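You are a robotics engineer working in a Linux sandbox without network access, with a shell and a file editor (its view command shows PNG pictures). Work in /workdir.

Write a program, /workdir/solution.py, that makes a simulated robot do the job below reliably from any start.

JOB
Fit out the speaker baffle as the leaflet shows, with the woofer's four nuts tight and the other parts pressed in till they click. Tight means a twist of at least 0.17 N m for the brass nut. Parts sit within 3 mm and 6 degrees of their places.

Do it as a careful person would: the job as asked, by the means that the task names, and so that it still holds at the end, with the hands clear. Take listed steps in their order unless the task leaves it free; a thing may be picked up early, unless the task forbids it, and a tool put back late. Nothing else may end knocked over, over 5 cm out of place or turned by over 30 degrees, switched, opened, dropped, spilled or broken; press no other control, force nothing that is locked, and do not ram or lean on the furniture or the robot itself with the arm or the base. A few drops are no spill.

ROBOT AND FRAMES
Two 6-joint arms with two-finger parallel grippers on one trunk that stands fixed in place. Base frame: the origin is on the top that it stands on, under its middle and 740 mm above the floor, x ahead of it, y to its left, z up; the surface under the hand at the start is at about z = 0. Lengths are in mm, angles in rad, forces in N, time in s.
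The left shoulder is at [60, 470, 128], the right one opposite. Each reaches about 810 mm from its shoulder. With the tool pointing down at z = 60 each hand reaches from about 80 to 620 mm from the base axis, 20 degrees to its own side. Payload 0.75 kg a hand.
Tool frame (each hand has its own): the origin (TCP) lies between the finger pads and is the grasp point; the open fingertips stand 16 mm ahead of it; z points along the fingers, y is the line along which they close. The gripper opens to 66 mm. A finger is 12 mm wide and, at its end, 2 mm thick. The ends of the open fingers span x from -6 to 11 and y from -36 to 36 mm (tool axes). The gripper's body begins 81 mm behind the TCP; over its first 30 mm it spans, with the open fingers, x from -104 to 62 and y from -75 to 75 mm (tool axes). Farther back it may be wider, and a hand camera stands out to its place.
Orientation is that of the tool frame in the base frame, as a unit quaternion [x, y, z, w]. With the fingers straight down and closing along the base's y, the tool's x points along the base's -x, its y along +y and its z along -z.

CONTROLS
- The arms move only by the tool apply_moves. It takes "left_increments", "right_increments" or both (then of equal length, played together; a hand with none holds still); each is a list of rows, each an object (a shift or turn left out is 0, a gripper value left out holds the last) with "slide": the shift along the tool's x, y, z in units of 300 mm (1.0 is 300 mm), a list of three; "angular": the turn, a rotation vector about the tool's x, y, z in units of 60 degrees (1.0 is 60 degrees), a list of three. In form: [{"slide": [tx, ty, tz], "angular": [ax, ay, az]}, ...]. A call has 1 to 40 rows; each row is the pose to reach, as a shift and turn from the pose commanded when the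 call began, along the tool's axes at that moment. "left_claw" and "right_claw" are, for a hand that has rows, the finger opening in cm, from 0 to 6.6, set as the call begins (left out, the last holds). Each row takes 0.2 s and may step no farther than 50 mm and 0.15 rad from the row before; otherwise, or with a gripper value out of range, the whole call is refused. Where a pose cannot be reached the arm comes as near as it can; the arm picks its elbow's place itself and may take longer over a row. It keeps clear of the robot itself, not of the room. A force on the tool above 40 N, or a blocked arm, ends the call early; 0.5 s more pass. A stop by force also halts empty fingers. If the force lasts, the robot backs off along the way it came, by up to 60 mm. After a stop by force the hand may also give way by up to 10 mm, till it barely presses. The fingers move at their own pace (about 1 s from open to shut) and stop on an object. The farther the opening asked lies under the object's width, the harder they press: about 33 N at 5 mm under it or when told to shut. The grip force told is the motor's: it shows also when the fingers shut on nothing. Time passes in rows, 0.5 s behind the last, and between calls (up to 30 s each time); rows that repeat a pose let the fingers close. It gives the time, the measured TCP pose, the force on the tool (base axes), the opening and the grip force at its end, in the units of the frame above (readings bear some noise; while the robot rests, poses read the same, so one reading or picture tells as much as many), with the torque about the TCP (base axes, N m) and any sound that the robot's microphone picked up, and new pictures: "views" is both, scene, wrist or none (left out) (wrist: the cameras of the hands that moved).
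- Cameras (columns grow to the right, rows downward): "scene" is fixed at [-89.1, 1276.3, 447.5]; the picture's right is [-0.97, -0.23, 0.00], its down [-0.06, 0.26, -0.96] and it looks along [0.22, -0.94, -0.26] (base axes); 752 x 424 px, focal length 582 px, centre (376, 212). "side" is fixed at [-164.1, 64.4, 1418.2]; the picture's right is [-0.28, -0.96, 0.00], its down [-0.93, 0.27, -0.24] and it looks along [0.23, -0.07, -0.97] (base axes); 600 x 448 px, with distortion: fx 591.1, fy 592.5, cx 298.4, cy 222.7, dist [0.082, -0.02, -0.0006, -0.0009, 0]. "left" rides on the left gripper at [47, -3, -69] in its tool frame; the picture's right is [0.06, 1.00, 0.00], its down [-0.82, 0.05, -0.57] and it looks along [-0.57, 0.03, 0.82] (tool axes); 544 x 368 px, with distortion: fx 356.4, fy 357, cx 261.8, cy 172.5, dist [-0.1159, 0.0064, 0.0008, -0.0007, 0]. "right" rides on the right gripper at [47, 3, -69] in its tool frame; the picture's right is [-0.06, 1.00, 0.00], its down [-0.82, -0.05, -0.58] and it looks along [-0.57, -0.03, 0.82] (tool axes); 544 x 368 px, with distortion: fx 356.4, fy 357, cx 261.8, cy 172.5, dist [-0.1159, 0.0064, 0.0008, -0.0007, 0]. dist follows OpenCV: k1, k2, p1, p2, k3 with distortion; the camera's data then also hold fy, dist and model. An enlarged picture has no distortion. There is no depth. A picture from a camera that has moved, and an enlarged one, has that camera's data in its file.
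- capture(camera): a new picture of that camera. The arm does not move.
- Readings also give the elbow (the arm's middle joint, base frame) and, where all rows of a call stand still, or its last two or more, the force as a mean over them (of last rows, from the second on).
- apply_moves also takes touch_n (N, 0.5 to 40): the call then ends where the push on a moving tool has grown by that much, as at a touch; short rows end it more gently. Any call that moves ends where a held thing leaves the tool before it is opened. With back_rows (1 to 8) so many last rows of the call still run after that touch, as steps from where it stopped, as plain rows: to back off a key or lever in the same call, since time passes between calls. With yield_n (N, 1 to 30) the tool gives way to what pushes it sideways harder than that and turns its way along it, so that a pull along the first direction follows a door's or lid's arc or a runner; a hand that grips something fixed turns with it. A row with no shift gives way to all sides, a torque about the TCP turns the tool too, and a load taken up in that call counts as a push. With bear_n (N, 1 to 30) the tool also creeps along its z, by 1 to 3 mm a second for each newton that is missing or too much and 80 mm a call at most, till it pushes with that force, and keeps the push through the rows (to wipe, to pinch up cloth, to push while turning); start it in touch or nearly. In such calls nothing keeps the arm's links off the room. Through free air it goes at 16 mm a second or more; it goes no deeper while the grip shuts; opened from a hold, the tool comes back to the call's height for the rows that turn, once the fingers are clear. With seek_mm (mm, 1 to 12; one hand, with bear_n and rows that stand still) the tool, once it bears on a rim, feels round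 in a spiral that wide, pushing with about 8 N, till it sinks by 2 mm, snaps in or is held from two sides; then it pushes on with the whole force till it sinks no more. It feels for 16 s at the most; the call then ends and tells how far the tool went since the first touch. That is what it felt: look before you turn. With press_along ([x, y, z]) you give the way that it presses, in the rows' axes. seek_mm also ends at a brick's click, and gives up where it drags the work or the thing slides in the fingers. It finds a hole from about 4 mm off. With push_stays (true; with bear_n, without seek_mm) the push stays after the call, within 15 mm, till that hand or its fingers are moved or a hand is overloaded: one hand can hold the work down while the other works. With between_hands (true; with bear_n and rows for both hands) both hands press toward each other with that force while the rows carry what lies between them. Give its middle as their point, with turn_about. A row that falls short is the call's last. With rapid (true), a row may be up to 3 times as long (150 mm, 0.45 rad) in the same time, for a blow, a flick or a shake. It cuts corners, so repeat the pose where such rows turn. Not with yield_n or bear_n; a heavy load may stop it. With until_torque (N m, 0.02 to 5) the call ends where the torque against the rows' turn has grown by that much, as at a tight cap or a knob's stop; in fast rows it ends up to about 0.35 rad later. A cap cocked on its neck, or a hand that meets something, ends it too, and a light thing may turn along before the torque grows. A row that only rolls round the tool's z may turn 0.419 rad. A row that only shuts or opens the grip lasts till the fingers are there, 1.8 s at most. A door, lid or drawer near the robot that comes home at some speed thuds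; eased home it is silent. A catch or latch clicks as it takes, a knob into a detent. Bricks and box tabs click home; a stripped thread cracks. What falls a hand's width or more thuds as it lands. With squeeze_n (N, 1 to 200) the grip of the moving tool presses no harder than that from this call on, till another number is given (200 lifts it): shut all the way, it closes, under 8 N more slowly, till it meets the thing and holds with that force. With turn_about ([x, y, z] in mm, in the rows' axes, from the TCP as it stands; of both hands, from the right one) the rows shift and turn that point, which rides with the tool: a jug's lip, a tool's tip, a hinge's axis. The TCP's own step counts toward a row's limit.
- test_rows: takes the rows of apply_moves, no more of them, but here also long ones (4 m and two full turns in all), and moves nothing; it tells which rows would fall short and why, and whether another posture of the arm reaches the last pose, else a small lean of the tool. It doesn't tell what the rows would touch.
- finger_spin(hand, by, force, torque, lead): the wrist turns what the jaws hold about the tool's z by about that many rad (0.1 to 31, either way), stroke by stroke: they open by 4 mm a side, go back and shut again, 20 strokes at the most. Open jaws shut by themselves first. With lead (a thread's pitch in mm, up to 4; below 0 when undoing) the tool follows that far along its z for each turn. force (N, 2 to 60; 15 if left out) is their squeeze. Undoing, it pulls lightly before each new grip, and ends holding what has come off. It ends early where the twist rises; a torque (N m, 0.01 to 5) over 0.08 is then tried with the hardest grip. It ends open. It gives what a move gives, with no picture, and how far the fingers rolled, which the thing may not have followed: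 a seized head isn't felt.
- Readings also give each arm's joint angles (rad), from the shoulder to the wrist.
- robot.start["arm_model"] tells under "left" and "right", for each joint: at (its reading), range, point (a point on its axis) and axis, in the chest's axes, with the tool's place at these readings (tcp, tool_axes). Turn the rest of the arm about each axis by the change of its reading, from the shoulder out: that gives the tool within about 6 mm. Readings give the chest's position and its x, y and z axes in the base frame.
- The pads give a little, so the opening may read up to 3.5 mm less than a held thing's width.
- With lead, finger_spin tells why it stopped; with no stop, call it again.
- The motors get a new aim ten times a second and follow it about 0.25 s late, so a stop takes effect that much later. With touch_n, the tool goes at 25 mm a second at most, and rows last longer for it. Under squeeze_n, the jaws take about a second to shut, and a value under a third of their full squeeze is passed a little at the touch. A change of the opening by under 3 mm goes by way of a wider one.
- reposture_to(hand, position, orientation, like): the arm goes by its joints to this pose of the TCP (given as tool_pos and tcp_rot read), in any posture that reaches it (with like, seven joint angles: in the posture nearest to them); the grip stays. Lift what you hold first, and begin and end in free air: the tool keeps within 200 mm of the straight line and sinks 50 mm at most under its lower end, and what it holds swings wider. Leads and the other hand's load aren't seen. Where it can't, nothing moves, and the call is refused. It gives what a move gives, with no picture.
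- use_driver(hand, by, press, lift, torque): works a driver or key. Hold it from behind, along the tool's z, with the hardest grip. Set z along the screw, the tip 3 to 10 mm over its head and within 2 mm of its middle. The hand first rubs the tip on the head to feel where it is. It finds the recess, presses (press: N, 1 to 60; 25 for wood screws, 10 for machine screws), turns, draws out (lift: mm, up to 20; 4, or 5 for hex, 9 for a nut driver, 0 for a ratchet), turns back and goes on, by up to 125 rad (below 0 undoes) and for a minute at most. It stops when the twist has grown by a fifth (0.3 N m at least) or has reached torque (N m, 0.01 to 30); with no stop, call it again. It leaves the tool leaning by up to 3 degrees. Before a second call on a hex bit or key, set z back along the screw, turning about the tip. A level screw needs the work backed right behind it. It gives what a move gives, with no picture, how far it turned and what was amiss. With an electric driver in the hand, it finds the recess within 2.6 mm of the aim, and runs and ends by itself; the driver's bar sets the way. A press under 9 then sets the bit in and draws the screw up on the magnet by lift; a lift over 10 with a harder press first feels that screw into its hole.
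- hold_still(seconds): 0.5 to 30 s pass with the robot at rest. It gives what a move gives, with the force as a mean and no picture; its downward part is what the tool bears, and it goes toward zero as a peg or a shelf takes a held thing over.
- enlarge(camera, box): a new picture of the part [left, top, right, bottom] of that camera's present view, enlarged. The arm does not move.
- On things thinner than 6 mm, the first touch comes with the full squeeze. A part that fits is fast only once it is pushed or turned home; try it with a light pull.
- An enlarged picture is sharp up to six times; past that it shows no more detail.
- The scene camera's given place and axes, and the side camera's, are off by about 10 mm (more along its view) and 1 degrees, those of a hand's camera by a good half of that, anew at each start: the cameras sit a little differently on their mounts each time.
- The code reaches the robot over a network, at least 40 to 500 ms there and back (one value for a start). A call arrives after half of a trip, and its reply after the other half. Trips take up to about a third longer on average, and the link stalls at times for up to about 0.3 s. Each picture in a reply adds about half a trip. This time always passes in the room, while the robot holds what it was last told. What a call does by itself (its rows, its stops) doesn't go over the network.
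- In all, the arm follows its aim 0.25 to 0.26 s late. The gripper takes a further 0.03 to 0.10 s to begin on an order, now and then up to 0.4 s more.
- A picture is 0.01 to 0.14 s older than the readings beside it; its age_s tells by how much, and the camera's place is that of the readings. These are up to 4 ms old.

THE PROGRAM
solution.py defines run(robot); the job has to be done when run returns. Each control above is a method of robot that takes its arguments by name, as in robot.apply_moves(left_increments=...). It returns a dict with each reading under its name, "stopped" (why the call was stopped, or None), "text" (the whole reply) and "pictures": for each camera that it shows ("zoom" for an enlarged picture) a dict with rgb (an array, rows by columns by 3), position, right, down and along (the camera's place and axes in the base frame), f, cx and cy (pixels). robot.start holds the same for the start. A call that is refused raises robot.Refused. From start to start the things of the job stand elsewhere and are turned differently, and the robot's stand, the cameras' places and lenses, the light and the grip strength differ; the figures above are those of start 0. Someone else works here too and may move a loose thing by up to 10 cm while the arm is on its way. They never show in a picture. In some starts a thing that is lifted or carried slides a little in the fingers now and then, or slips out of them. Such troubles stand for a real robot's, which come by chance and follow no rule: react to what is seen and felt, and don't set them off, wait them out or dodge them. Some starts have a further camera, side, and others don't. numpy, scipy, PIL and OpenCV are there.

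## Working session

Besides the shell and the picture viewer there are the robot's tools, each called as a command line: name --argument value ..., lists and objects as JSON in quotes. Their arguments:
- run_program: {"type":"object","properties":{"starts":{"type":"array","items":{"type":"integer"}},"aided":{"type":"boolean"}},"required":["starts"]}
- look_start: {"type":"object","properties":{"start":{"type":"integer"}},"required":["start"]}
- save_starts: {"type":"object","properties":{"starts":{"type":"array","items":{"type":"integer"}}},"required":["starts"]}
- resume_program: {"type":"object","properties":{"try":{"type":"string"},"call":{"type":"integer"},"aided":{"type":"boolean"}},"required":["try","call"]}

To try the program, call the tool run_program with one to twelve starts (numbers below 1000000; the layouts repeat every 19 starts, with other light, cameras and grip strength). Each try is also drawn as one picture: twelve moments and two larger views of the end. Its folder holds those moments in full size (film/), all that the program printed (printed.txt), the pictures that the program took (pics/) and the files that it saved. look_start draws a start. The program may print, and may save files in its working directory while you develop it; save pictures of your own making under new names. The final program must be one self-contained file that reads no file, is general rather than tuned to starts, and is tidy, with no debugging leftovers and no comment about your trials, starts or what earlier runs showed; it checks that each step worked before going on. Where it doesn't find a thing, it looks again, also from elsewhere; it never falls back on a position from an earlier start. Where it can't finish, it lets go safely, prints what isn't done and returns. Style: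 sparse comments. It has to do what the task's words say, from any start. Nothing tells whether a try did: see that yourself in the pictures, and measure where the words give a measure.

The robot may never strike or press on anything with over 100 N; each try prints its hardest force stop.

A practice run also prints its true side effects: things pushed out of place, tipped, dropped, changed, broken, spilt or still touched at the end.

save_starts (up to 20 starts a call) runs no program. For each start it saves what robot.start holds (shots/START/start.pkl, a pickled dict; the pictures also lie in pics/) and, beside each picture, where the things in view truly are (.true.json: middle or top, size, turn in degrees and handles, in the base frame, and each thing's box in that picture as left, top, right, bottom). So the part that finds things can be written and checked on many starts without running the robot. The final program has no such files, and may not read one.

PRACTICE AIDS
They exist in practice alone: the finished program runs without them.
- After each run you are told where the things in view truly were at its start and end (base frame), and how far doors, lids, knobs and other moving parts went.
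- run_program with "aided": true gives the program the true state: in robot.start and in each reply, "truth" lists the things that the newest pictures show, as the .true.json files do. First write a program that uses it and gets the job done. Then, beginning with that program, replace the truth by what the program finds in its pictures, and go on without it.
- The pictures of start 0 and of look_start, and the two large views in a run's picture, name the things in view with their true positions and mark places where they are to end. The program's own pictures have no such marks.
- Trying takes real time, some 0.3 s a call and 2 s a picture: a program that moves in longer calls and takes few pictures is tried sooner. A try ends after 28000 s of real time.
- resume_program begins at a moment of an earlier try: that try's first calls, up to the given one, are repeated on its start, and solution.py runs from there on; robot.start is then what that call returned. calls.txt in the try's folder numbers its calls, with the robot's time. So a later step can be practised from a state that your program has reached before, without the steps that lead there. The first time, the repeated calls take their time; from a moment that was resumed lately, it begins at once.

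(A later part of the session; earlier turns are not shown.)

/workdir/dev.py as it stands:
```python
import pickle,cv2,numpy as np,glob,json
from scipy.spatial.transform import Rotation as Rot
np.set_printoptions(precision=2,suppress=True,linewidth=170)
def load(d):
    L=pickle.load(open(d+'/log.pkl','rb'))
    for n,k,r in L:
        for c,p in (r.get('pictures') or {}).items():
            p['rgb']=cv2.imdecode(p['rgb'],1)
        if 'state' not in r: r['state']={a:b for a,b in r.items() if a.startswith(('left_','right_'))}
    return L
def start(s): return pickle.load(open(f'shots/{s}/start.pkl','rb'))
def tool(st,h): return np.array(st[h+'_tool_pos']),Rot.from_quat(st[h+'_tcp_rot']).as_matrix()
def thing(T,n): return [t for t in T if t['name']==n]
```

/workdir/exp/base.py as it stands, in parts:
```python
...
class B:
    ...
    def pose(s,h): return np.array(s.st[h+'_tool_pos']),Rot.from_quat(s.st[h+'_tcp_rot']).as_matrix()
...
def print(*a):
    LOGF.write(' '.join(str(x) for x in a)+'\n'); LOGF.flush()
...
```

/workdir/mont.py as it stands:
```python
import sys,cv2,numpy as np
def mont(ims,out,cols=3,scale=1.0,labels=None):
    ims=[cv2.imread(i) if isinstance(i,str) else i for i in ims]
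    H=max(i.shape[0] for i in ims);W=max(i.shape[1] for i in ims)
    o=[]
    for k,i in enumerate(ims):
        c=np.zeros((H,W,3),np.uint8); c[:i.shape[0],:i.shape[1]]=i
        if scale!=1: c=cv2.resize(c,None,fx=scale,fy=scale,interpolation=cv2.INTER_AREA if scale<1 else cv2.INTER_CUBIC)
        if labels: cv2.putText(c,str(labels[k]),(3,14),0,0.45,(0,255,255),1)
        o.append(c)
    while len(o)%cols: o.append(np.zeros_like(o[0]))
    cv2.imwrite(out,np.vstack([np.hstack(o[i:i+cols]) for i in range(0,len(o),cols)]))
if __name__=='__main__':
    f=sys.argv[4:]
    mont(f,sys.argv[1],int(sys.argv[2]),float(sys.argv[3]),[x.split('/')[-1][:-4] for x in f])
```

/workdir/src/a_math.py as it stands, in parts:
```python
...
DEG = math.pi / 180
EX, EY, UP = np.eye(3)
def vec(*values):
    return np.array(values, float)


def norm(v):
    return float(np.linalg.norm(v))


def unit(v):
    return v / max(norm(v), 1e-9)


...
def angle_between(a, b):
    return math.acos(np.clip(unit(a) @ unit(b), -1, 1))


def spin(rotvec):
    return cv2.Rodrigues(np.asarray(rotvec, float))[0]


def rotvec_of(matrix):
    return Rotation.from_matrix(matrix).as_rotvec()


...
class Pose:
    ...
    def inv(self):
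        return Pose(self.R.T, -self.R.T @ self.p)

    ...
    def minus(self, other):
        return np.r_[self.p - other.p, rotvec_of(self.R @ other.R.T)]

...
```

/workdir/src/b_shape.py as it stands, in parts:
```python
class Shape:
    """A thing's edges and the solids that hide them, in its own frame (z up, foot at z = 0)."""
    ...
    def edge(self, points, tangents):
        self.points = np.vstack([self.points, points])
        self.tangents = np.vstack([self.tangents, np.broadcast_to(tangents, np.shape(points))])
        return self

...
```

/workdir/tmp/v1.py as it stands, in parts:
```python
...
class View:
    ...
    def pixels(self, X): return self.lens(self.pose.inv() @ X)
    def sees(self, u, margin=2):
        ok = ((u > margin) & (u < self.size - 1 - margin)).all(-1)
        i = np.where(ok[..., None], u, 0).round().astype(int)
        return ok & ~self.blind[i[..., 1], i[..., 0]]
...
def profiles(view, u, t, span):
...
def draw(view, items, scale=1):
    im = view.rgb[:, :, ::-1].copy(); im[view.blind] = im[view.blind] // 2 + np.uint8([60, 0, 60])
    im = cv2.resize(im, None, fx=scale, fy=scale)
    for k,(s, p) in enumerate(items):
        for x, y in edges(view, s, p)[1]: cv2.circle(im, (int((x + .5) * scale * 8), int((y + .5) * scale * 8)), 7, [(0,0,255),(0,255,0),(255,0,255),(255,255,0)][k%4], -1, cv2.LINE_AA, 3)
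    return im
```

```bash
cd /workdir; cat > src/c_kin.py <<'E'


class Linkage:
    """One arm's kinematics: waist, shoulder, elbow, forearm roll, wrist pitch, wrist roll."""

    JOINTS = [0, 1, 3, 4, 5, 6]

    def __init__(self, model, chest):
        points = np.array(model['point']) + chest
        self.shoulder = points[1]
        self.upper = norm(points[3] - points[1])
        self.fore = norm(points[5] - points[3])
        self.hand = norm(np.add(model['tcp'], chest) - points[5])
        self.crank = angle_between(points[3] - points[1], UP) * np.sign(model['at'][1] + 0.2) - model['at'][1]
        mirror = np.sign(model['axis'][0][2])
        self.signs = vec(mirror, 1, 1, mirror, 1, mirror)
        self.limits = np.sort(np.array(model['range'])[self.JOINTS] * self.signs[:, None], axis=1)

    def links(self, q):
        """Elbow, wrist, the joints' axes and the tool's pose."""
        waist = spin(UP * q[0])
        elbow = self.shoulder + waist @ vec(math.sin(q[1] + self.crank), 0, math.cos(q[1] + self.crank)) * self.upper
        fore = waist @ spin(EY * (q[1] + q[2]))
        wrist = elbow + fore[:, 2] * self.fore
        rolled = fore @ spin(UP * q[3])
        R = rolled @ spin(EY * q[4]) @ spin(UP * q[5])
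        axes = np.array([UP, waist[:, 1], waist[:, 1], fore[:, 2], rolled[:, 1], R[:, 2]])
        return elbow, wrist, axes, Pose(R, wrist + R[:, 2] * self.hand)

    def forward(self, q):
        return self.links(q)[3]

    def inverse(self, tool, margin=0.0):
        """Joint angles, elbow up, or None where the pose is out of reach."""
        d = tool.p - tool.axis * self.hand - self.shoulder
        span = norm(d)
        if not abs(self.upper - self.fore) < span < self.upper + self.fore:
            return None
        q = np.zeros(6)
        q[0] = math.atan2(d[1], d[0])
        inner = math.acos((self.upper ** 2 + span ** 2 - self.fore ** 2) / (2 * self.upper * span))
        q[1] = angle_between(d, UP) - inner - self.crank
        q[2] = math.acos((span ** 2 - self.upper ** 2 - self.fore ** 2) / (2 * self.upper * self.fore)) + self.crank
        M = (spin(UP * q[0]) @ spin(EY * (q[1] + q[2]))).T @ tool.R
        q[3:] = math.atan2(M[1, 2], M[0, 2]), math.acos(np.clip(M[2, 2], -1, 1)), math.atan2(M[2, 1], -M[2, 0])
        inside = (q >= self.limits[:, 0] + margin).all() and (q <= self.limits[:, 1] - margin).all()
        return q if inside else None
E
cat > tmp/t3.py <<'E'
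import sys; sys.path.insert(0,'/workdir')
from dev import *
exec(open('/workdir/tmp/v1.py').read()); exec(open('/workdir/src/c_kin.py').read())
import matplotlib
E
python3 -c "import matplotlib" ; cat > tmp/t3.py <<'E'
import sys; sys.path.insert(0,'/workdir')
from dev import *
exec(open('/workdir/tmp/v1.py').read()); exec(open('/workdir/src/c_kin.py').read())
for run in sys.argv[1:]:
  L=load(run); am=L[0][2]['arm_model']
  for h in ('right','left'):
    K=Linkage(am[h],vec(0,0,128)); print(run,h,K.upper,K.fore,K.hand,K.crank)
    p,R=tool(L[0][2],h); C=Pose(np.diag([-1.,1,-1]),p); qp=K.inverse(Pose(R,p)); rows=[]
    for n,k,r in L[1:]:
        if h+'_increments' not in k or n!='apply_moves': continue
        row=k[h+'_increments'][-1]; C=C@Pose(spin(np.array(row['angular'])*60*DEG),np.array(row['slide'])*300)
        p,R=tool(r,h); q=K.inverse(Pose(R,p)); qc=K.inverse(C)
        if qc is None or q is None or abs(qc-q).max()>0.1: C=Pose(R,p); print('reset'); break
        rows.append((q-qp,qc-q,np.array(r[h+'_joint angles'])[K.JOINTS]*K.signs-q)); qp=q
    rows=np.array(rows); print(len(rows),'ik vs reading',rows[:,2].mean(0)*1e3,rows[:,2].std(0)*1e3)
    if '004' in run:
        for a in rows[:34]: print(a[0]*1e3,a[1]*1e3)
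        break
    for s in (1,-1):
        print(s,[ '%.1f+-%.1f'%(rows[rows[:,0,j]*s>0.03,1,j].mean()*1e3,rows[rows[:,0,j]*s>0.03,1,j].std()*1e3) for j in range(6)])
E
python3 tmp/t3.py runs/004_start0 runs/006_start14 runs/006_start2 2>&1 | grep -v Warn
```

```text
runs/004_start0 right 305.9056717355858 300.02991517513715 199.8170162924069 0.1958143365310067
reset
37 ik vs reading [-0.07  0.23 -0.26  0.63  0.32 -0.89] [0.57 0.86 1.08 1.2  1.42 0.93]
[   0.49   10.85  224.66   -0.   -261.12    0.5 ] [  2.32   9.18  11.99  -0.06 -21.17   6.33]
[ 0.62  0.79  0.19 -1.27  0.58  0.82] [  1.71   8.39  11.79   1.22 -21.75   5.52]
[-0.65  3.22  2.71  0.32 -3.12 -0.7 ] [ -1.26   9.35   2.96   0.94 -16.68   2.59]
[-4.15  3.51 -0.08  0.34 -0.63 -4.21] [ -0.71  10.04  -3.15   0.65 -14.07   3.18]
[-4.84  6.24 -6.1   0.32  2.67 -4.89] [  0.55   8.03  -3.3    0.37 -14.72   4.49]
[-0.45  4.03 -5.91 -0.29 -0.93 -0.4 ] [ -2.56   8.25  -3.72   0.71 -11.72   1.32]
[ 0.11  0.69 -1.35 -0.    0.66  0.11] [  0.88   3.31   3.94   0.66 -14.43   4.78]
[ 0.14  0.26 -0.39 -0.    0.12  0.14] [  4.32  -1.18  10.59   0.62 -16.58   8.22]
[ 3.87  0.71 -0.38  1.56  0.93  1.62] [  4.05  -6.09  17.16  -0.99 -19.51  10.21]
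[ 4.95  1.09  8.87 -0.35  0.03  5.01] [  2.73 -11.34  14.42  -0.69 -21.51   8.84]
[3.58 0.53 1.6  0.35 0.68 5.52] [  2.79 -15.99  18.93  -1.09 -24.17   6.97]
[ 2.45 -0.29  9.95  0.69 -4.05  2.32] [  4.01 -19.8   15.05  -1.82 -22.1    8.32]
[ 2.8  -0.23  0.34  0.04 -0.11  2.79] [  4.05 -14.29   6.88  -1.9  -19.43   8.38]
[ 0.83 -0.15 -0.11  0.01  0.26  0.82] [  6.04  -8.83  -0.91  -1.95 -17.1   10.38]
[ 4.45 -0.64 -0.44 -0.29 -1.74  4.5 ] [  4.38  -2.87  -8.43  -1.69 -12.73   8.68]
[  2.31  -0.45 -11.23  -1.43   0.45   2.56] [  4.85   2.94  -5.22  -0.3  -10.52   8.91]
[ 0.88  0.9  -2.68  0.    1.78  0.88] [  1.19  -3.33   5.44  -0.27 -14.91   5.24]
[-1.93 -0.31  0.79  0.   -0.48  0.07] [  0.33  -8.37  12.56  -0.23 -17.     2.37]
[-2.13 -1.15  5.75  0.36 -1.8  -2.19] [ -0.37 -12.53  14.65  -0.55 -17.73   1.73]
[-2.86  0.74  8.75  2.29 -2.65 -3.27] [ -0.35 -18.56  13.68  -2.8  -17.59   2.14]
[ 0.62 -0.56  6.25 -2.84 -5.35  1.12] [ -0.99 -16.63  12.21   0.04 -18.39   1.01]
[ 0.97  0.56  1.2  -1.95 -5.79  1.33] [ -1.96 -15.78  15.75   1.99 -18.74  -0.32]
[-0.24  0.24  6.1  -0.   -6.34 -0.23] [ -1.7  -14.6   14.37   1.99 -18.53  -0.08]
[-0.26 -1.38  8.49  1.25 -8.69 -0.5 ] [ -1.43 -11.76  10.54   0.74 -15.97   0.42]
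[ 0.51 -0.08  0.46 -1.25  1.19  0.75] [ -1.94 -13.13   5.39   2.   -11.03  -0.33]
[-0.93 -0.84  0.24  1.95  4.64 -1.32] [ -1.02 -13.7    0.43   0.04  -9.53   0.98]
[ 0.1   0.6  -1.52 -0.9   5.31  0.27] [ -1.12 -15.71  -2.77   0.94  -8.71   0.7 ]
[-0.   -0.93 -3.33 -0.9   8.65  0.16] [ -1.12 -16.17  -4.18   1.84 -11.23   0.53]
[ 0.06  0.55 -4.16  0.35  6.42 -0.01] [ -1.19 -18.1   -4.76   1.48 -11.52   0.54]
[-0.87 -0.79 -6.   -0.37  3.98 -0.81] [ -0.33 -18.67  -3.53   1.85  -9.36   1.34]
[-0.69 -0.65 -4.52  0.91  0.79  1.14] [  0.36 -18.02   0.99   0.95 -10.15   0.2 ]
[-0.87 -0.4  -4.8   0.34  8.01 -0.93] [  1.23 -17.62   5.78   0.61 -18.15   1.13]
[ 0.04 -0.65 -0.07  1.25 -0.85 -0.17] [  1.19 -16.97   5.85  -0.64 -17.31   1.3 ]
[-0.44  1.18 -2.77 -1.6   0.35 -0.17] [  1.63 -18.15   8.62   0.96 -17.66   1.47]
runs/006_start14 right 305.94053343746396 299.94762876208904 199.80985961658644 0.1960486406077554
reset
10 ik vs reading [-0.28  0.35 -0.18  1.01 -0.46 -1.44] [0.82 1.28 1.84 1.53 1.11 0.56]
1 ['0.1+-2.5', '6.7+-2.8', '9.2+-6.7', '4.6+-4.0', '-8.3+-4.6', '6.1+-3.1']
-1 ['-5.9+-1.7', '-39.3+-4.7', '-1.5+-13.8', '3.0+-1.1', '-13.8+-2.7', '-5.1+-3.4']
runs/006_start14 left 305.8815783926845 300.02689879409144 199.72415978043315 0.19578624187108207
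reset
5 ik vs reading [-0.1   1.06 -0.96  0.3   1.38 -0.03] [0.26 0.68 0.7  1.14 0.32 0.75]
1 ['0.4+-3.6', '6.7+-3.4', '24.1+-0.8', '-2.1+-0.1', '-13.4+-7.1', '-0.5+-2.4']
-1 ['3.2+-0.0', '-30.2+-9.2', '3.7+-5.8', '-3.5+-0.2', '-21.8+-1.0', '0.7+-6.2']
runs/006_start2 right 305.92007126045195 299.92247331602215 199.81301258927058 0.1960789206151221
reset
10 ik vs reading [-0.2   0.03  0.85  0.36 -0.46 -0.43] [0.55 2.04 3.39 1.07 2.2  0.67]
1 ['1.0+-2.1', '-12.6+-26.4', '23.9+-9.8', '3.3+-1.7', '-15.9+-10.2', '5.8+-0.7']
-1 ['-5.7+-0.8', '-48.9+-3.8', '12.4+-23.8', '3.4+-3.1', '-21.2+-4.9', '-1.4+-4.3']
runs/006_start2 left 305.9007191884321 299.97516563875746 199.72596225829028 0.19586950855743346
reset
5 ik vs reading [ 0.54  0.49 -0.74 -0.64  1.13  1.09] [0.07 0.84 0.99 1.11 1.11 0.85]
1 ['2.2+-2.0', '7.0+-2.6', '8.1+-5.2', '-2.1+-1.0', '-18.1+-1.1', '1.3+-3.2']
-1 ['1.2+-0.0', '-13.0+-10.7', '4.7+-4.3', '-5.1+-0.7', '-15.7+-3.5', '-0.5+-4.8']Traceback (most recent call last):
  File "<string>", line 1, in <module>
    import matplotlib
ModuleNotFoundError: No module named 'matplotlib'
```

```bash
cd /workdir; cat > exp/e4.py <<'E'
import pickle
LOGF=open('out.txt','w')
def print(*a):
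    LOGF.write(' '.join(str(x) for x in a)+'\n'); LOGF.flush()
np.set_printoptions(precision=1,suppress=True,linewidth=160)
DOWN=np.diag([-1.,1,-1])
class Arm:
    def __init__(s,robot,side):
        s.robot,s.side=robot,side
        s.k=Linkage(robot.start['arm_model'][side],vec(0,0,128))
        s.slack=vec(3.5,17,10,2.5,6.5,4)*1e-3; s.lag=np.zeros(6); s.q=s.joints(robot.start); s.log=[]
    def joints(s,r): return np.array(r[s.side+'_joint angles'])[s.k.JOINTS]*s.k.signs
    def play(s,path,hold=1,comp=1.0,**k):
        q=s.q; lag=s.lag.copy(); c0=q+lag; inv=s.k.forward(c0).inv(); rows=[]
        for p in path:
            d=p-q; go=abs(d)>0.0008
            lag=np.where(go,np.sign(d)*s.slack*comp,lag); q=np.where(go,p,q)
            T=inv@s.k.forward(q+lag); rows.append({'slide':list(T.p/300),'angular':list(rotvec_of(T.R)/(60*DEG))})
        k[s.side+'_increments']=rows+rows[-1:]*hold
        r=s.robot.apply_moves(**k); q1=s.joints(r)
        s.log.append(dict(q0=s.q,q1=q1,want=path[-1],sent=q+lag-c0,lag0=s.lag.copy(),F=r[s.side+'_contact_force'],M=r[s.side+'_moment'],t=r['time']))
        moved=q1-s.q; s.lag=np.where(abs(moved)>0.0025,np.sign(moved)*s.slack,np.clip(q+lag-q1,-s.slack,s.slack)); s.q=q1
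        return r
    def go(s,T,step=25,**k):
        q=s.k.inverse(T); d=T.minus(s.k.forward(s.q)); n=int(max(norm(d[:3])/step,norm(d[3:])/.1,abs(q-s.q).max()/.1))+1
        return s.play([s.q+(q-s.q)*i/n for i in range(1,n+1)],**k)
def run(robot):
    rng=np.random.default_rng(0); logs={}; pics={}
    for h,sg in (('right',-1),('left',1)):
        a=Arm(robot,h)
        for base in ((330,sg*150,150),(250,sg*300,150)):
            T=Pose(DOWN,base); a.go(T)
            for i in range(7):
                T=Pose(DOWN,base+rng.normal(0,4,3)); es=[]
                for it in range(3):
                    a.go(T); es.append(T.minus(a.k.forward(a.q))[:3])
                r=robot.hold_still(seconds=1); q=a.joints(r); 
                print(h,*es,'drift',a.k.forward(q).p-a.k.forward(a.q).p); a.q=q
        a.go(Pose(DOWN,(200,sg*230,170)))
        for w in (66,44,22,6):
            r=a.go(Pose(DOWN,(200,sg*230,170)),views='wrist',hold=5,**{h+'_claw':w/10}); pics[h,w]=(r['pictures'][h],r[h+'_grip_width'])
            if w in (44,6): pics[h,w,'z']=(robot.enlarge(camera=h,box=[130,70,400,250] if w==44 else [200,90,330,180])['pictures']['zoom'],r[h+'_grip_width'])
        a.go(Pose(DOWN,(280,sg*470,250)))
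        logs[h]=a.log
    pickle.dump((logs,pics,robot.start['arm_model']),open('e4.pkl','wb'))
E
cat src/a_math.py src/c_kin.py exp/e4.py > solution.py
```

```text
(no output)
```

run_program --starts '[14,6]'

```text
start 14: the program ran to its end; ended at 165 s after 132 calls; force stops 0; side effects: none; picture: runs/007_start14/film.png
truly, at the start (base frame, mm): speaker baffle middle [315.0, -20.0, 29.0], turned -90.0 degrees; woofer middle [375.0, 245.0, 38.0], turned -86.0 degrees; brass nut middle [440.0, -12.0, 18.0], turned -16.0 degrees; brass nut middle [172.0, 348.0, 9.0], turned -122.0 degrees; brass nut middle [341.0, 342.0, 18.0], turned 60.0 degrees; brass nut middle [215.0, 380.0, 9.0], turned -3.0 degrees; tweeter middle [413.0, -315.0, 25.0], turned -90.0 degrees; port tube middle [284.0, -464.0, 33.0], turned 100.0 degrees; crossover board middle [342.0, -240.0, 22.0], turned -90.0 degrees; large coil middle [342.0, -310.0, 20.0], turned -90.0 degrees; small coil middle [156.0, -9.0, 9.0], turned -135.0 degrees; large capacitor middle [335.0, -373.0, 26.0], turned 77.0 degrees; small capacitor middle [464.0, -183.0, 13.0], turned -63.0 degrees; resistor middle [231.0, -404.0, 15.0], turned -141.0 degrees; speaker board middle [330.0, -20.0, 5.0], turned -90.0 degrees; speaker leaflet middle [598.0, -4.0, 133.0], turned -87.0 degrees
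truly, at the end (base frame, mm): speaker baffle middle [315.0, -20.0, 29.0], turned -90.0 degrees; woofer middle [375.0, 245.0, 38.0], turned -86.0 degrees; brass nut middle [440.0, -12.0, 18.0], turned -16.0 degrees; brass nut middle [172.0, 348.0, 9.0], turned -122.0 degrees; brass nut middle [341.0, 342.0, 18.0], turned 60.0 degrees; brass nut middle [215.0, 380.0, 9.0], turned -3.0 degrees; tweeter middle [413.0, -315.0, 25.0], turned -90.0 degrees; port tube middle [284.0, -464.0, 33.0], turned 100.0 degrees; crossover board middle [342.0, -240.0, 22.0], turned -90.0 degrees; large coil middle [342.0, -310.0, 20.0], turned -90.0 degrees; small coil middle [156.0, -9.0, 9.0], turned -135.0 degrees; large capacitor middle [335.0, -373.0, 26.0], turned 77.0 degrees; small capacitor middle [464.0, -183.0, 13.0], turned -63.0 degrees; resistor middle [231.0, -404.0, 15.0], turned -141.0 degrees; red t-shirt middle [538.0, 468.0, 50.0]; blue t-shirt middle [545.0, -514.0, 60.0]

start 6: the program ran to its end; ended at 199 s after 132 calls; force stops 0; side effects: none; picture: runs/007_start6/film.png
truly, at the start (base frame, mm): speaker baffle middle [315.0, 80.0, 29.0], turned -90.0 degrees; woofer middle [375.0, 345.0, 38.0], turned -86.0 degrees; brass nut middle [452.0, 225.0, 18.0], turned -29.0 degrees; brass nut middle [143.0, 160.0, 9.0], turned -64.0 degrees; brass nut middle [215.0, 419.0, 18.0], turned -2.0 degrees; brass nut middle [102.0, 360.0, 9.0], turned 102.0 degrees; tweeter middle [337.0, -235.0, 25.0], turned 75.0 degrees; port tube middle [327.0, -324.0, 33.0], turned -137.0 degrees; crossover board middle [342.0, -140.0, 22.0], turned -90.0 degrees; large coil middle [255.0, -348.0, 11.0], turned 119.0 degrees; small coil middle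 [153.0, -271.0, 9.0], turned -26.0 degrees; large capacitor middle [448.0, -70.0, 26.0], turned -167.0 degrees; small capacitor middle [254.0, -283.0, 22.0], turned -31.0 degrees; resistor middle [124.0, -363.0, 8.0], turned -179.0 degrees; speaker board middle [330.0, 80.0, 5.0], turned -90.0 degrees; speaker leaflet middle [591.0, 114.0, 133.0], turned -89.0 degrees
truly, at the end (base frame, mm): speaker baffle middle [315.0, 80.0, 29.0], turned -90.0 degrees; woofer middle [375.0, 345.0, 38.0], turned -86.0 degrees; brass nut middle [452.0, 225.0, 18.0], turned -29.0 degrees; brass nut middle [143.0, 160.0, 9.0], turned -64.0 degrees; brass nut middle [215.0, 419.0, 18.0], turned -2.0 degrees; brass nut middle [102.0, 360.0, 9.0], turned 102.0 degrees; tweeter middle [337.0, -235.0, 25.0], turned 75.0 degrees; port tube middle [327.0, -324.0, 33.0], turned -137.0 degrees; crossover board middle [342.0, -140.0, 22.0], turned -90.0 degrees; large coil middle [255.0, -348.0, 11.0], turned 119.0 degrees; small coil middle [153.0, -271.0, 9.0], turned -26.0 degrees; large capacitor middle [448.0, -70.0, 26.0], turned -167.0 degrees; small capacitor middle [254.0, -283.0, 22.0], turned -31.0 degrees; resistor middle [124.0, -363.0, 8.0], turned -179.0 degrees; red t-shirt middle [538.0, 568.0, 50.0]; blue t-shirt middle [545.0, -414.0, 60.0]
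```

```bash
cd /workdir; cat runs/007_start14/out.txt
```

```text
right [1.8 1.6 3.3] [-1.7 -2.5 -3. ] [1.8 2.3 1.2] drift [-0.2 -0.3 -0.8]
right [-1.6 -0.6  0.5] [ 0.5 -1.1 -3.4] [-0.1  0.4  1.6] drift [ 0.   0.  -0.4]
right [-0.3  0.4 -1.4] [-0.1  0.1  2.1] [-0.2 -0.6 -2.9] drift [-0.1  0.2  1.4]
right [1.7 1.3 5.7] [-1.   0.3 -2.5] [ 0.6 -0.2  0.4] drift [0. 0. 0.]
right [0.2 0.1 0.2] [-0.  -0.2  1.4] [ 0.1 -0.9 -2.7] drift [0.3 0.4 1.4]
right [-1.   0.9 -0.4] [ 0.4 -0.9  0.6] [0.8 0.7 2.5] drift [-0.4 -0.4  0.2]
right [-0.9 -0.9 -3.4] [1.7 0.6 2.6] [-2.  -2.9 -0.9] drift [0.3 0.4 1.4]
right [-0.5 -0.3  0.6] [0.7 0.4 0.8] [-0.6  0.5 -0. ] drift [0.5 0.4 0.1]
right [0.6 0.3 1. ] [ 0.2  0.3 -1.3] [ 0.2 -0.3 -0.2] drift [-0.  -0.   0.5]
right [0.8 1.  0.5] [-0.  -0.8  0.3] [ 0.2  0.5 -0.2] drift [-0.4 -0.4 -0.6]
right [-0.8 -1.4  1.1] [ 0.1  1.2 -1.7] [ 0.4 -1.9  1.7] drift [ 0.   0.  -0.3]
right [-1.4 -0.4 -1.4] [-0.   1.4  0.9] [ 0.1 -0.1 -1.2] drift [0.1 0.1 0.6]
right [2.3 1.1 1. ] [-2.  -1.6 -0.8] [1.5 0.6 0.2] drift [-0.4 -0.4 -0.1]
right [-1.4 -1.3 -0.5] [-0.5  0.7 -0.4] [-0.5  0.3  1. ] drift [-0.4 -0.3 -1.1]
left [ 0.2 -1.8 -2. ] [-0.8  1.2 -1.7] [ 2.7 -0.1  0.9] drift [-0.2  0.8 -0.8]
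left [-1.5 -0.3  1.2] [-1.2  0.6 -1. ] [ 0.1  0.4 -2.9] drift [-0.6 -0.6 -0.8]
left [-1.7  0.2 -0.8] [ 2.1 -1.6  4.2] [-0.8 -0.8 -1.6] drift [ 0.3 -0.4  0.6]
left [0.7 0.6 0.8] [ 0.5  0.8 -1.9] [-1.2 -0.4  1. ] drift [0. 0. 0.]
left [1.7 1.3 0.1] [ 0.2 -1.2 -0.2] [-1.3  0.3 -3.1] drift [ 0.8 -1.   0.6]
left [ 0.6 -2.2  1.3] [ 0.1  1.5 -0.5] [ 0.  -2.7  2.1] drift [-0.3  0.4 -0.6]
left [ 0.7  2.9 -1.1] [-2.6 -1.   0.8] [ 0.6 -0.3  0.3] drift [-0.4 -0.9  1.4]
left [ 1.3 -0.7  1.5] [-1.3 -0.1 -1.6] [1.4 1.2 0.3] drift [ 0.2 -0.2  0.3]
left [-0.8  0.2  0.5] [ 0.2  0.7 -0.9] [-0.3 -0.5  0.5] drift [ 0.4 -0.4  0.6]
left [1.1 0.3 1. ] [ 0.2 -0.7  1.2] [-0.5  1.  -1.4] drift [-0.6  0.2 -0.1]
left [ 0.2 -0.6  1.4] [-1.2  1.6 -2.8] [-0.2 -2.5  2.2] drift [ 0.2  0.5 -0.8]
left [-0.5  0.8 -1.9] [0.4 0.4 1.3] [ 0.3  0.6 -0.8] drift [ 0.3 -0.2  0.5]
left [ 0.2  1.  -1.5] [-0.9 -0.5  2.8] [ 1.8 -1.  -3.3] drift [-0.4 -0.3  0.5]
left [-1.4 -0.5  2. ] [ 2.5 -1.4  0.8] [-2.8  2.4 -3.3] drift [ 1.1 -0.3  0.6]
```

```bash
cd /workdir; cat > tmp/t4.py <<'E'
import sys; sys.path.insert(0,'/workdir')
from dev import *
from scipy import optimize
for run in ('runs/007_start14','runs/007_start6'):
    logs,pics,am=pickle.load(open(run+'/e4.pkl','rb'))
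    for h,L in logs.items():
        out=[]
        for j in range(6):
            seq=L[:44]
            def sim(x,ret=False):
                d,leak,g=x; res=[]; lag=0; 
                for i,e in enumerate(seq):
                    if i and (e['q0']!=seq[i-1]['q1']).any(): lag-= (e['q0']-seq[i-1]['q1'])[j]*1e3
                    s=e['sent'][j]*1e3; m=(e['q1']-e['q0'])[j]*1e3
                    if abs(e['want']-e['q0']).max()>0.08: lag=np.sign(m)*d*(1-leak) if abs(m)>20 else 0; continue
                    l=lag+s; pred=l-np.clip(l,-d,d)*(1-leak); pred=pred*g
                    res.append(pred-m); lag=l-m; lag=lag*0.7+0.3*np.clip(lag,-d,d)
                return np.array(res)
            best=min((optimize.least_squares(sim,[d0,0.1,1],bounds=([0,0,.999],[40,.9,1.001])) for d0 in (2,6,14)),key=lambda r:r.cost)
            out.append('%.1f/%.2f(%.1f)'%(best.x[0],best.x[1],best.fun.std()))
        print(run,h,out)
L=logs['right']
for j in (1,2):
  print([(round(e['sent'][j]*1e3),round((e['q1']-e['q0'])[j]*1e3)) for e in L[:44]])
from mont import mont
ims=[(255*(v[0]['rgb'][:,:,::-1]/255.)**0.6).astype(np.uint8) for k,v in pics.items() if k[0]=='left']
print([v[1] for k,v in pics.items() if k[0]=='left'])
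mont(ims,'tmp/m.png',3,1)
E
python3 tmp/t4.py
```

```text
runs/007_start14 right ['5.7/0.42(1.8)', '16.2/0.00(3.3)', '7.2/0.00(3.9)', '4.8/0.51(2.3)', '3.2/0.00(4.0)', '3.6/0.04(3.6)']
runs/007_start14 left ['4.2/0.25(2.4)', '17.1/0.08(3.3)', '11.4/0.22(2.8)', '2.7/0.09(1.4)', '4.1/0.11(3.4)', '3.5/0.04(3.0)']
runs/007_start6 right ['2.5/0.13(2.6)', '16.8/0.00(4.2)', '7.7/0.00(4.4)', '3.2/0.19(2.5)', '18.7/0.73(3.8)', '4.2/0.35(3.1)']
runs/007_start6 left ['4.1/0.02(2.7)', '15.1/0.00(4.5)', '10.4/0.04(4.0)', '14.0/0.55(2.2)', '10.3/0.47(4.4)', '2.8/0.00(2.9)']
[(364, 351), (-40, 0), (-6, -9), (37, 2), (-37, 0), (-3, 0), (-3, -4), (66, 31), (1, 2), (-34, 0), (-40, -40), (0, -2), (34, 0), (0, 2), (-34, 0), (-2, 0), (42, 7), (0, 4), (-37, 0), (58, 26), (-36, 0), (-2, 0), (-543, -556), (54, 26), (-40, -12), (40, 15), (-37, -14), (45, 18), (-41, -7), (-25, -33), (42, 17), (-43, -21), (50, 22), (-40, -10), (38, 7), (14, 17), (-37, -8), (39, 8), (-58, -32), (42, 14), (-40, -8), (46, 19), (-41, -7), (0, -5)]
[(266, 262), (-32, -16), (24, 11), (-27, -14), (36, 19), (-23, -10), (27, 15), (-56, -40), (24, 3), (1, 7), (41, 44), (-23, -14), (31, 18), (12, 8), (4, 0), (4, 2), (-43, -26), (23, 7), (-24, -13), (-29, -32), (23, 7), (-24, -12), (662, 649), (-38, -20), (22, 5), (-23, -9), (37, 30), (-33, -21), (28, 12), (7, 16), (-29, -14), (25, 9), (-22, -3), (21, 0), (1, 3), (-47, -43), (36, 21), (-25, -6), (35, 26), (-31, -12), (21, 5), (-42, -28), (26, 7), (-21, -5)]
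[66.2, 44.2, 44.2, 21.9, 5.9, 5.9]
```

View /workdir/tmp/m.png

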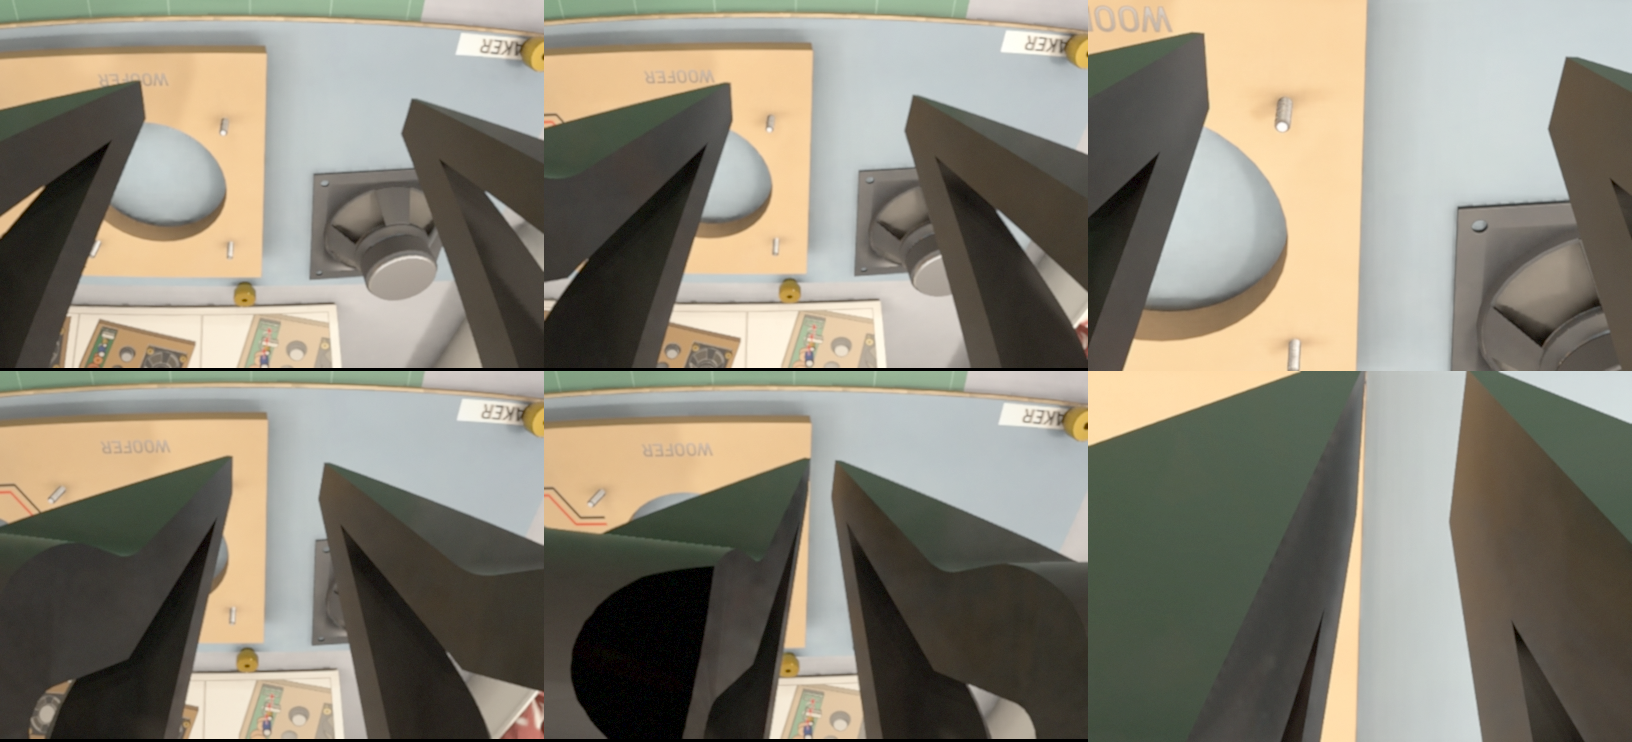

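```bash
cd /workdir; cat > tmp/t5.py <<'E'
import sys; sys.path.insert(0,'/workdir')
from dev import *; from mont import mont
exec(open('/workdir/tmp/v1.py').read())
sets=[]
def mount(pic,st,h):
    p,R=tool(st,h); v=View(pic); return Pose(R,p).inv()@v.pose
M={h:mount(start(0)['pictures'][h],start(0),h) for h in ('left','right')}
for h in M: M[h].p=vec(47,-3 if h=='left' else 3,-69)
for run in ('runs/007_start14','runs/007_start6'):
    logs,pics,am=pickle.load(open(run+'/e4.pkl','rb'))
    for h in M: sets.append((h,[(View(v[0]),k[1]) for k,v in sorted(pics.items(),key=lambda kv:-kv[0][1]) if k[0]==h]))
for s in range(19):
    d=start(s)
    for h in M: sets.append((h,[(View(d['pictures'][h]),66)]))
def pts(x,w):
    xa,za,xb,zb,s2,t,s3x,s3y,gap=x; P=[];T=[]
    for sg in (1,-1):
        y=w/2+gap
        for a,b,n in ((vec(xa,y,za),vec(xb,y,zb),8),(vec(xb,y,zb),vec(xb-s2*35,y,zb-35),16),(vec(xa,y+t,za),vec(xa+s3x*22,y+t+s3y*22,za-22),16)):
            a=a*(1,sg,1);b=b*(1,sg,1); P.append(a+np.outer(np.linspace(.1,.9,n),b-a)); T.append(np.tile(unit(b-a),(n,1)))
    return np.vstack(P),np.vstack(T)
x=np.array([5,16,-5,16,0.2,2,0.2,0.5,0.])
def shape(x,w):
    s=Shape(); s.edge(*pts(x,w)); return s
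offs=[]
for h,vs in sets:
    v=vs[0][0]; v.pose=M[h]; g=v.rgb.max(2).astype(np.float32); g=cv2.GaussianBlur(np.log(g+8),(0,0),2)
    P,T=pts(x,66); best=None
    for o in itertools.product(np.arange(-12,13,1.5),np.arange(-12,13,1.5),np.arange(-12,13,2.)):
        u=v.pixels(P+o); t=v.pixels(P+o+T*.01)-u; n=t[:,::-1]*(1,-1); n/=np.linalg.norm(n,axis=1,keepdims=True)
        if best is None: sgn=np.sign((n*(u-np.where(np.arange(80)[:,None]<40,u[:40].mean(0),u[40:].mean(0)))).sum(1))[:,None]
        a=np.clip(u+4*n*sgn,0,v.size-1).astype(int); b=np.clip(u-4*n*sgn,0,v.size-1).astype(int)
        sc=np.clip(g[a[:,1],a[:,0]]-g[b[:,1],b[:,0]],-1,.7).mean()
        if best is None or sc>best[0]: best=(sc,o)
    offs.append(np.r_[best[1],0,0,0.])
offs=np.array(offs)
def proj(v,h,o,P):
    v.pose=Pose(spin(o[3:])@M[h].R,M[h].p-o[:3]); return v.pixels(P)
for span in (14,10,8,6,4,3,3,3):
    n_=len(sets); A=np.zeros((9+6*n_,)*2); b=np.zeros(9+6*n_); rs=[]
    for k,(h,vs) in enumerate(sets):
        for v,w in vs:
            P,T=pts(x,w); u=proj(v,h,offs[k],P); t=proj(v,h,offs[k],P+.01*T)-u; t/=np.linalg.norm(t,axis=1,keepdims=True)
            z=v.f[0]/356; n,where,power=profiles(v,u,t,int(span*z)); power=power**4
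            wt=power*np.exp(-.5*(where/(span*z/2.5))**2); tot=wt.sum(1); r=(wt*where).sum(1)/(tot+1e-9); ww=tot/(tot+.2)/(1+(r/(span*z/4))**2)/z**2*(1 if len(vs)>1 else .3)*v.sees(u)
            J=np.zeros((len(P),9+6*n_))
            for i in range(9): d=np.zeros(9); d[i]=1e-3; J[:,i]=((proj(v,h,offs[k],pts(x+d,w)[0])-u)*n).sum(1)/1e-3
            for i in range(6): d=np.zeros(6); d[i]=1e-4; J[:,9+6*k+i]=((proj(v,h,offs[k]+d,P)-u)*n).sum(1)/1e-4
            A+=J.T@(J*ww[:,None]); b+=J.T@(ww*r); rs.append(np.sqrt((ww*r*r).sum()/ww.sum())/z)
    pr=np.r_[np.full(9,1e-3),np.tile([1/16]*3+[1/.007**2]*3,n_)]*.25
    st=np.linalg.solve(A+np.diag(pr),b-pr*np.r_[np.zeros(9),offs.ravel()]); x+=st[:9]; offs+=st[9:].reshape(-1,6)
    print(span,x,np.median(rs))
print(offs[4:].std(0)[:3],offs[4:].std(0)[3:]/DEG,abs(offs[4:]).max(0)[:3]); print(offs[:4,:3],offs[:4,3:]/DEG, offs[4::2].mean(0)[:3],offs[5::2].mean(0)[:3])
for h in M: print(h,M[h].R.T)
ims=[]
for k in (0,3):
    h,vs=sets[k]
    for v,w in vs[:6]:
        proj(v,h,offs[k],P); ims.append(draw(v,[(shape(x,w),Pose())]))
mont(ims,'tmp/m.png',6,.55)
E
python3 tmp/t5.py
```

```text
14 [ 9.7  14.56  0.36 14.63  0.19  2.39  0.24  0.35  0.16] 1.667248975053122
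10 [ 9.82 14.59  0.33 14.76  0.19  2.21  0.23  0.36  0.19] 0.7329329275769699
8 [ 9.98 14.54  0.33 14.7   0.18  1.96  0.22  0.38  0.18] 0.6016844675618334
6 [10.15 14.42  0.37 14.58  0.18  1.73  0.21  0.4   0.16] 0.47354996814494377
4 [10.3  14.25  0.43 14.42  0.18  1.55  0.21  0.42  0.12] 0.3620737522092292
3 [10.37 14.09  0.48 14.26  0.18  1.52  0.2   0.43  0.07] 0.2903025267223571
3 [10.41 14.    0.52 14.16  0.18  1.55  0.2   0.44  0.04] 0.2814921302626747
3 [10.42 13.94  0.54 14.11  0.18  1.58  0.2   0.44  0.02] 0.28107218049816807
[4.18 2.68 6.21] [0.43 0.26 0.31] [ 8.87  6.   13.48]
[[ 4.17 -4.67 -5.6 ]
 [ 2.31  5.87 -5.38]
 [ 5.37  2.68 -2.27]
 [ 3.29  4.91 -3.19]] [[-0.03  0.19 -0.02]
 [-0.1  -0.36  0.22]
 [ 0.3   0.29 -0.23]
 [-0.26  0.2  -0.31]] [0.17 0.19 1.17] [-0.97  0.94 -0.3 ]
left [[ 0.06  1.    0.  ]
 [-0.82  0.05 -0.57]
 [-0.57  0.03  0.82]]
right [[-0.06  1.    0.  ]
 [-0.82 -0.05 -0.58]
 [-0.57 -0.04  0.82]]
```

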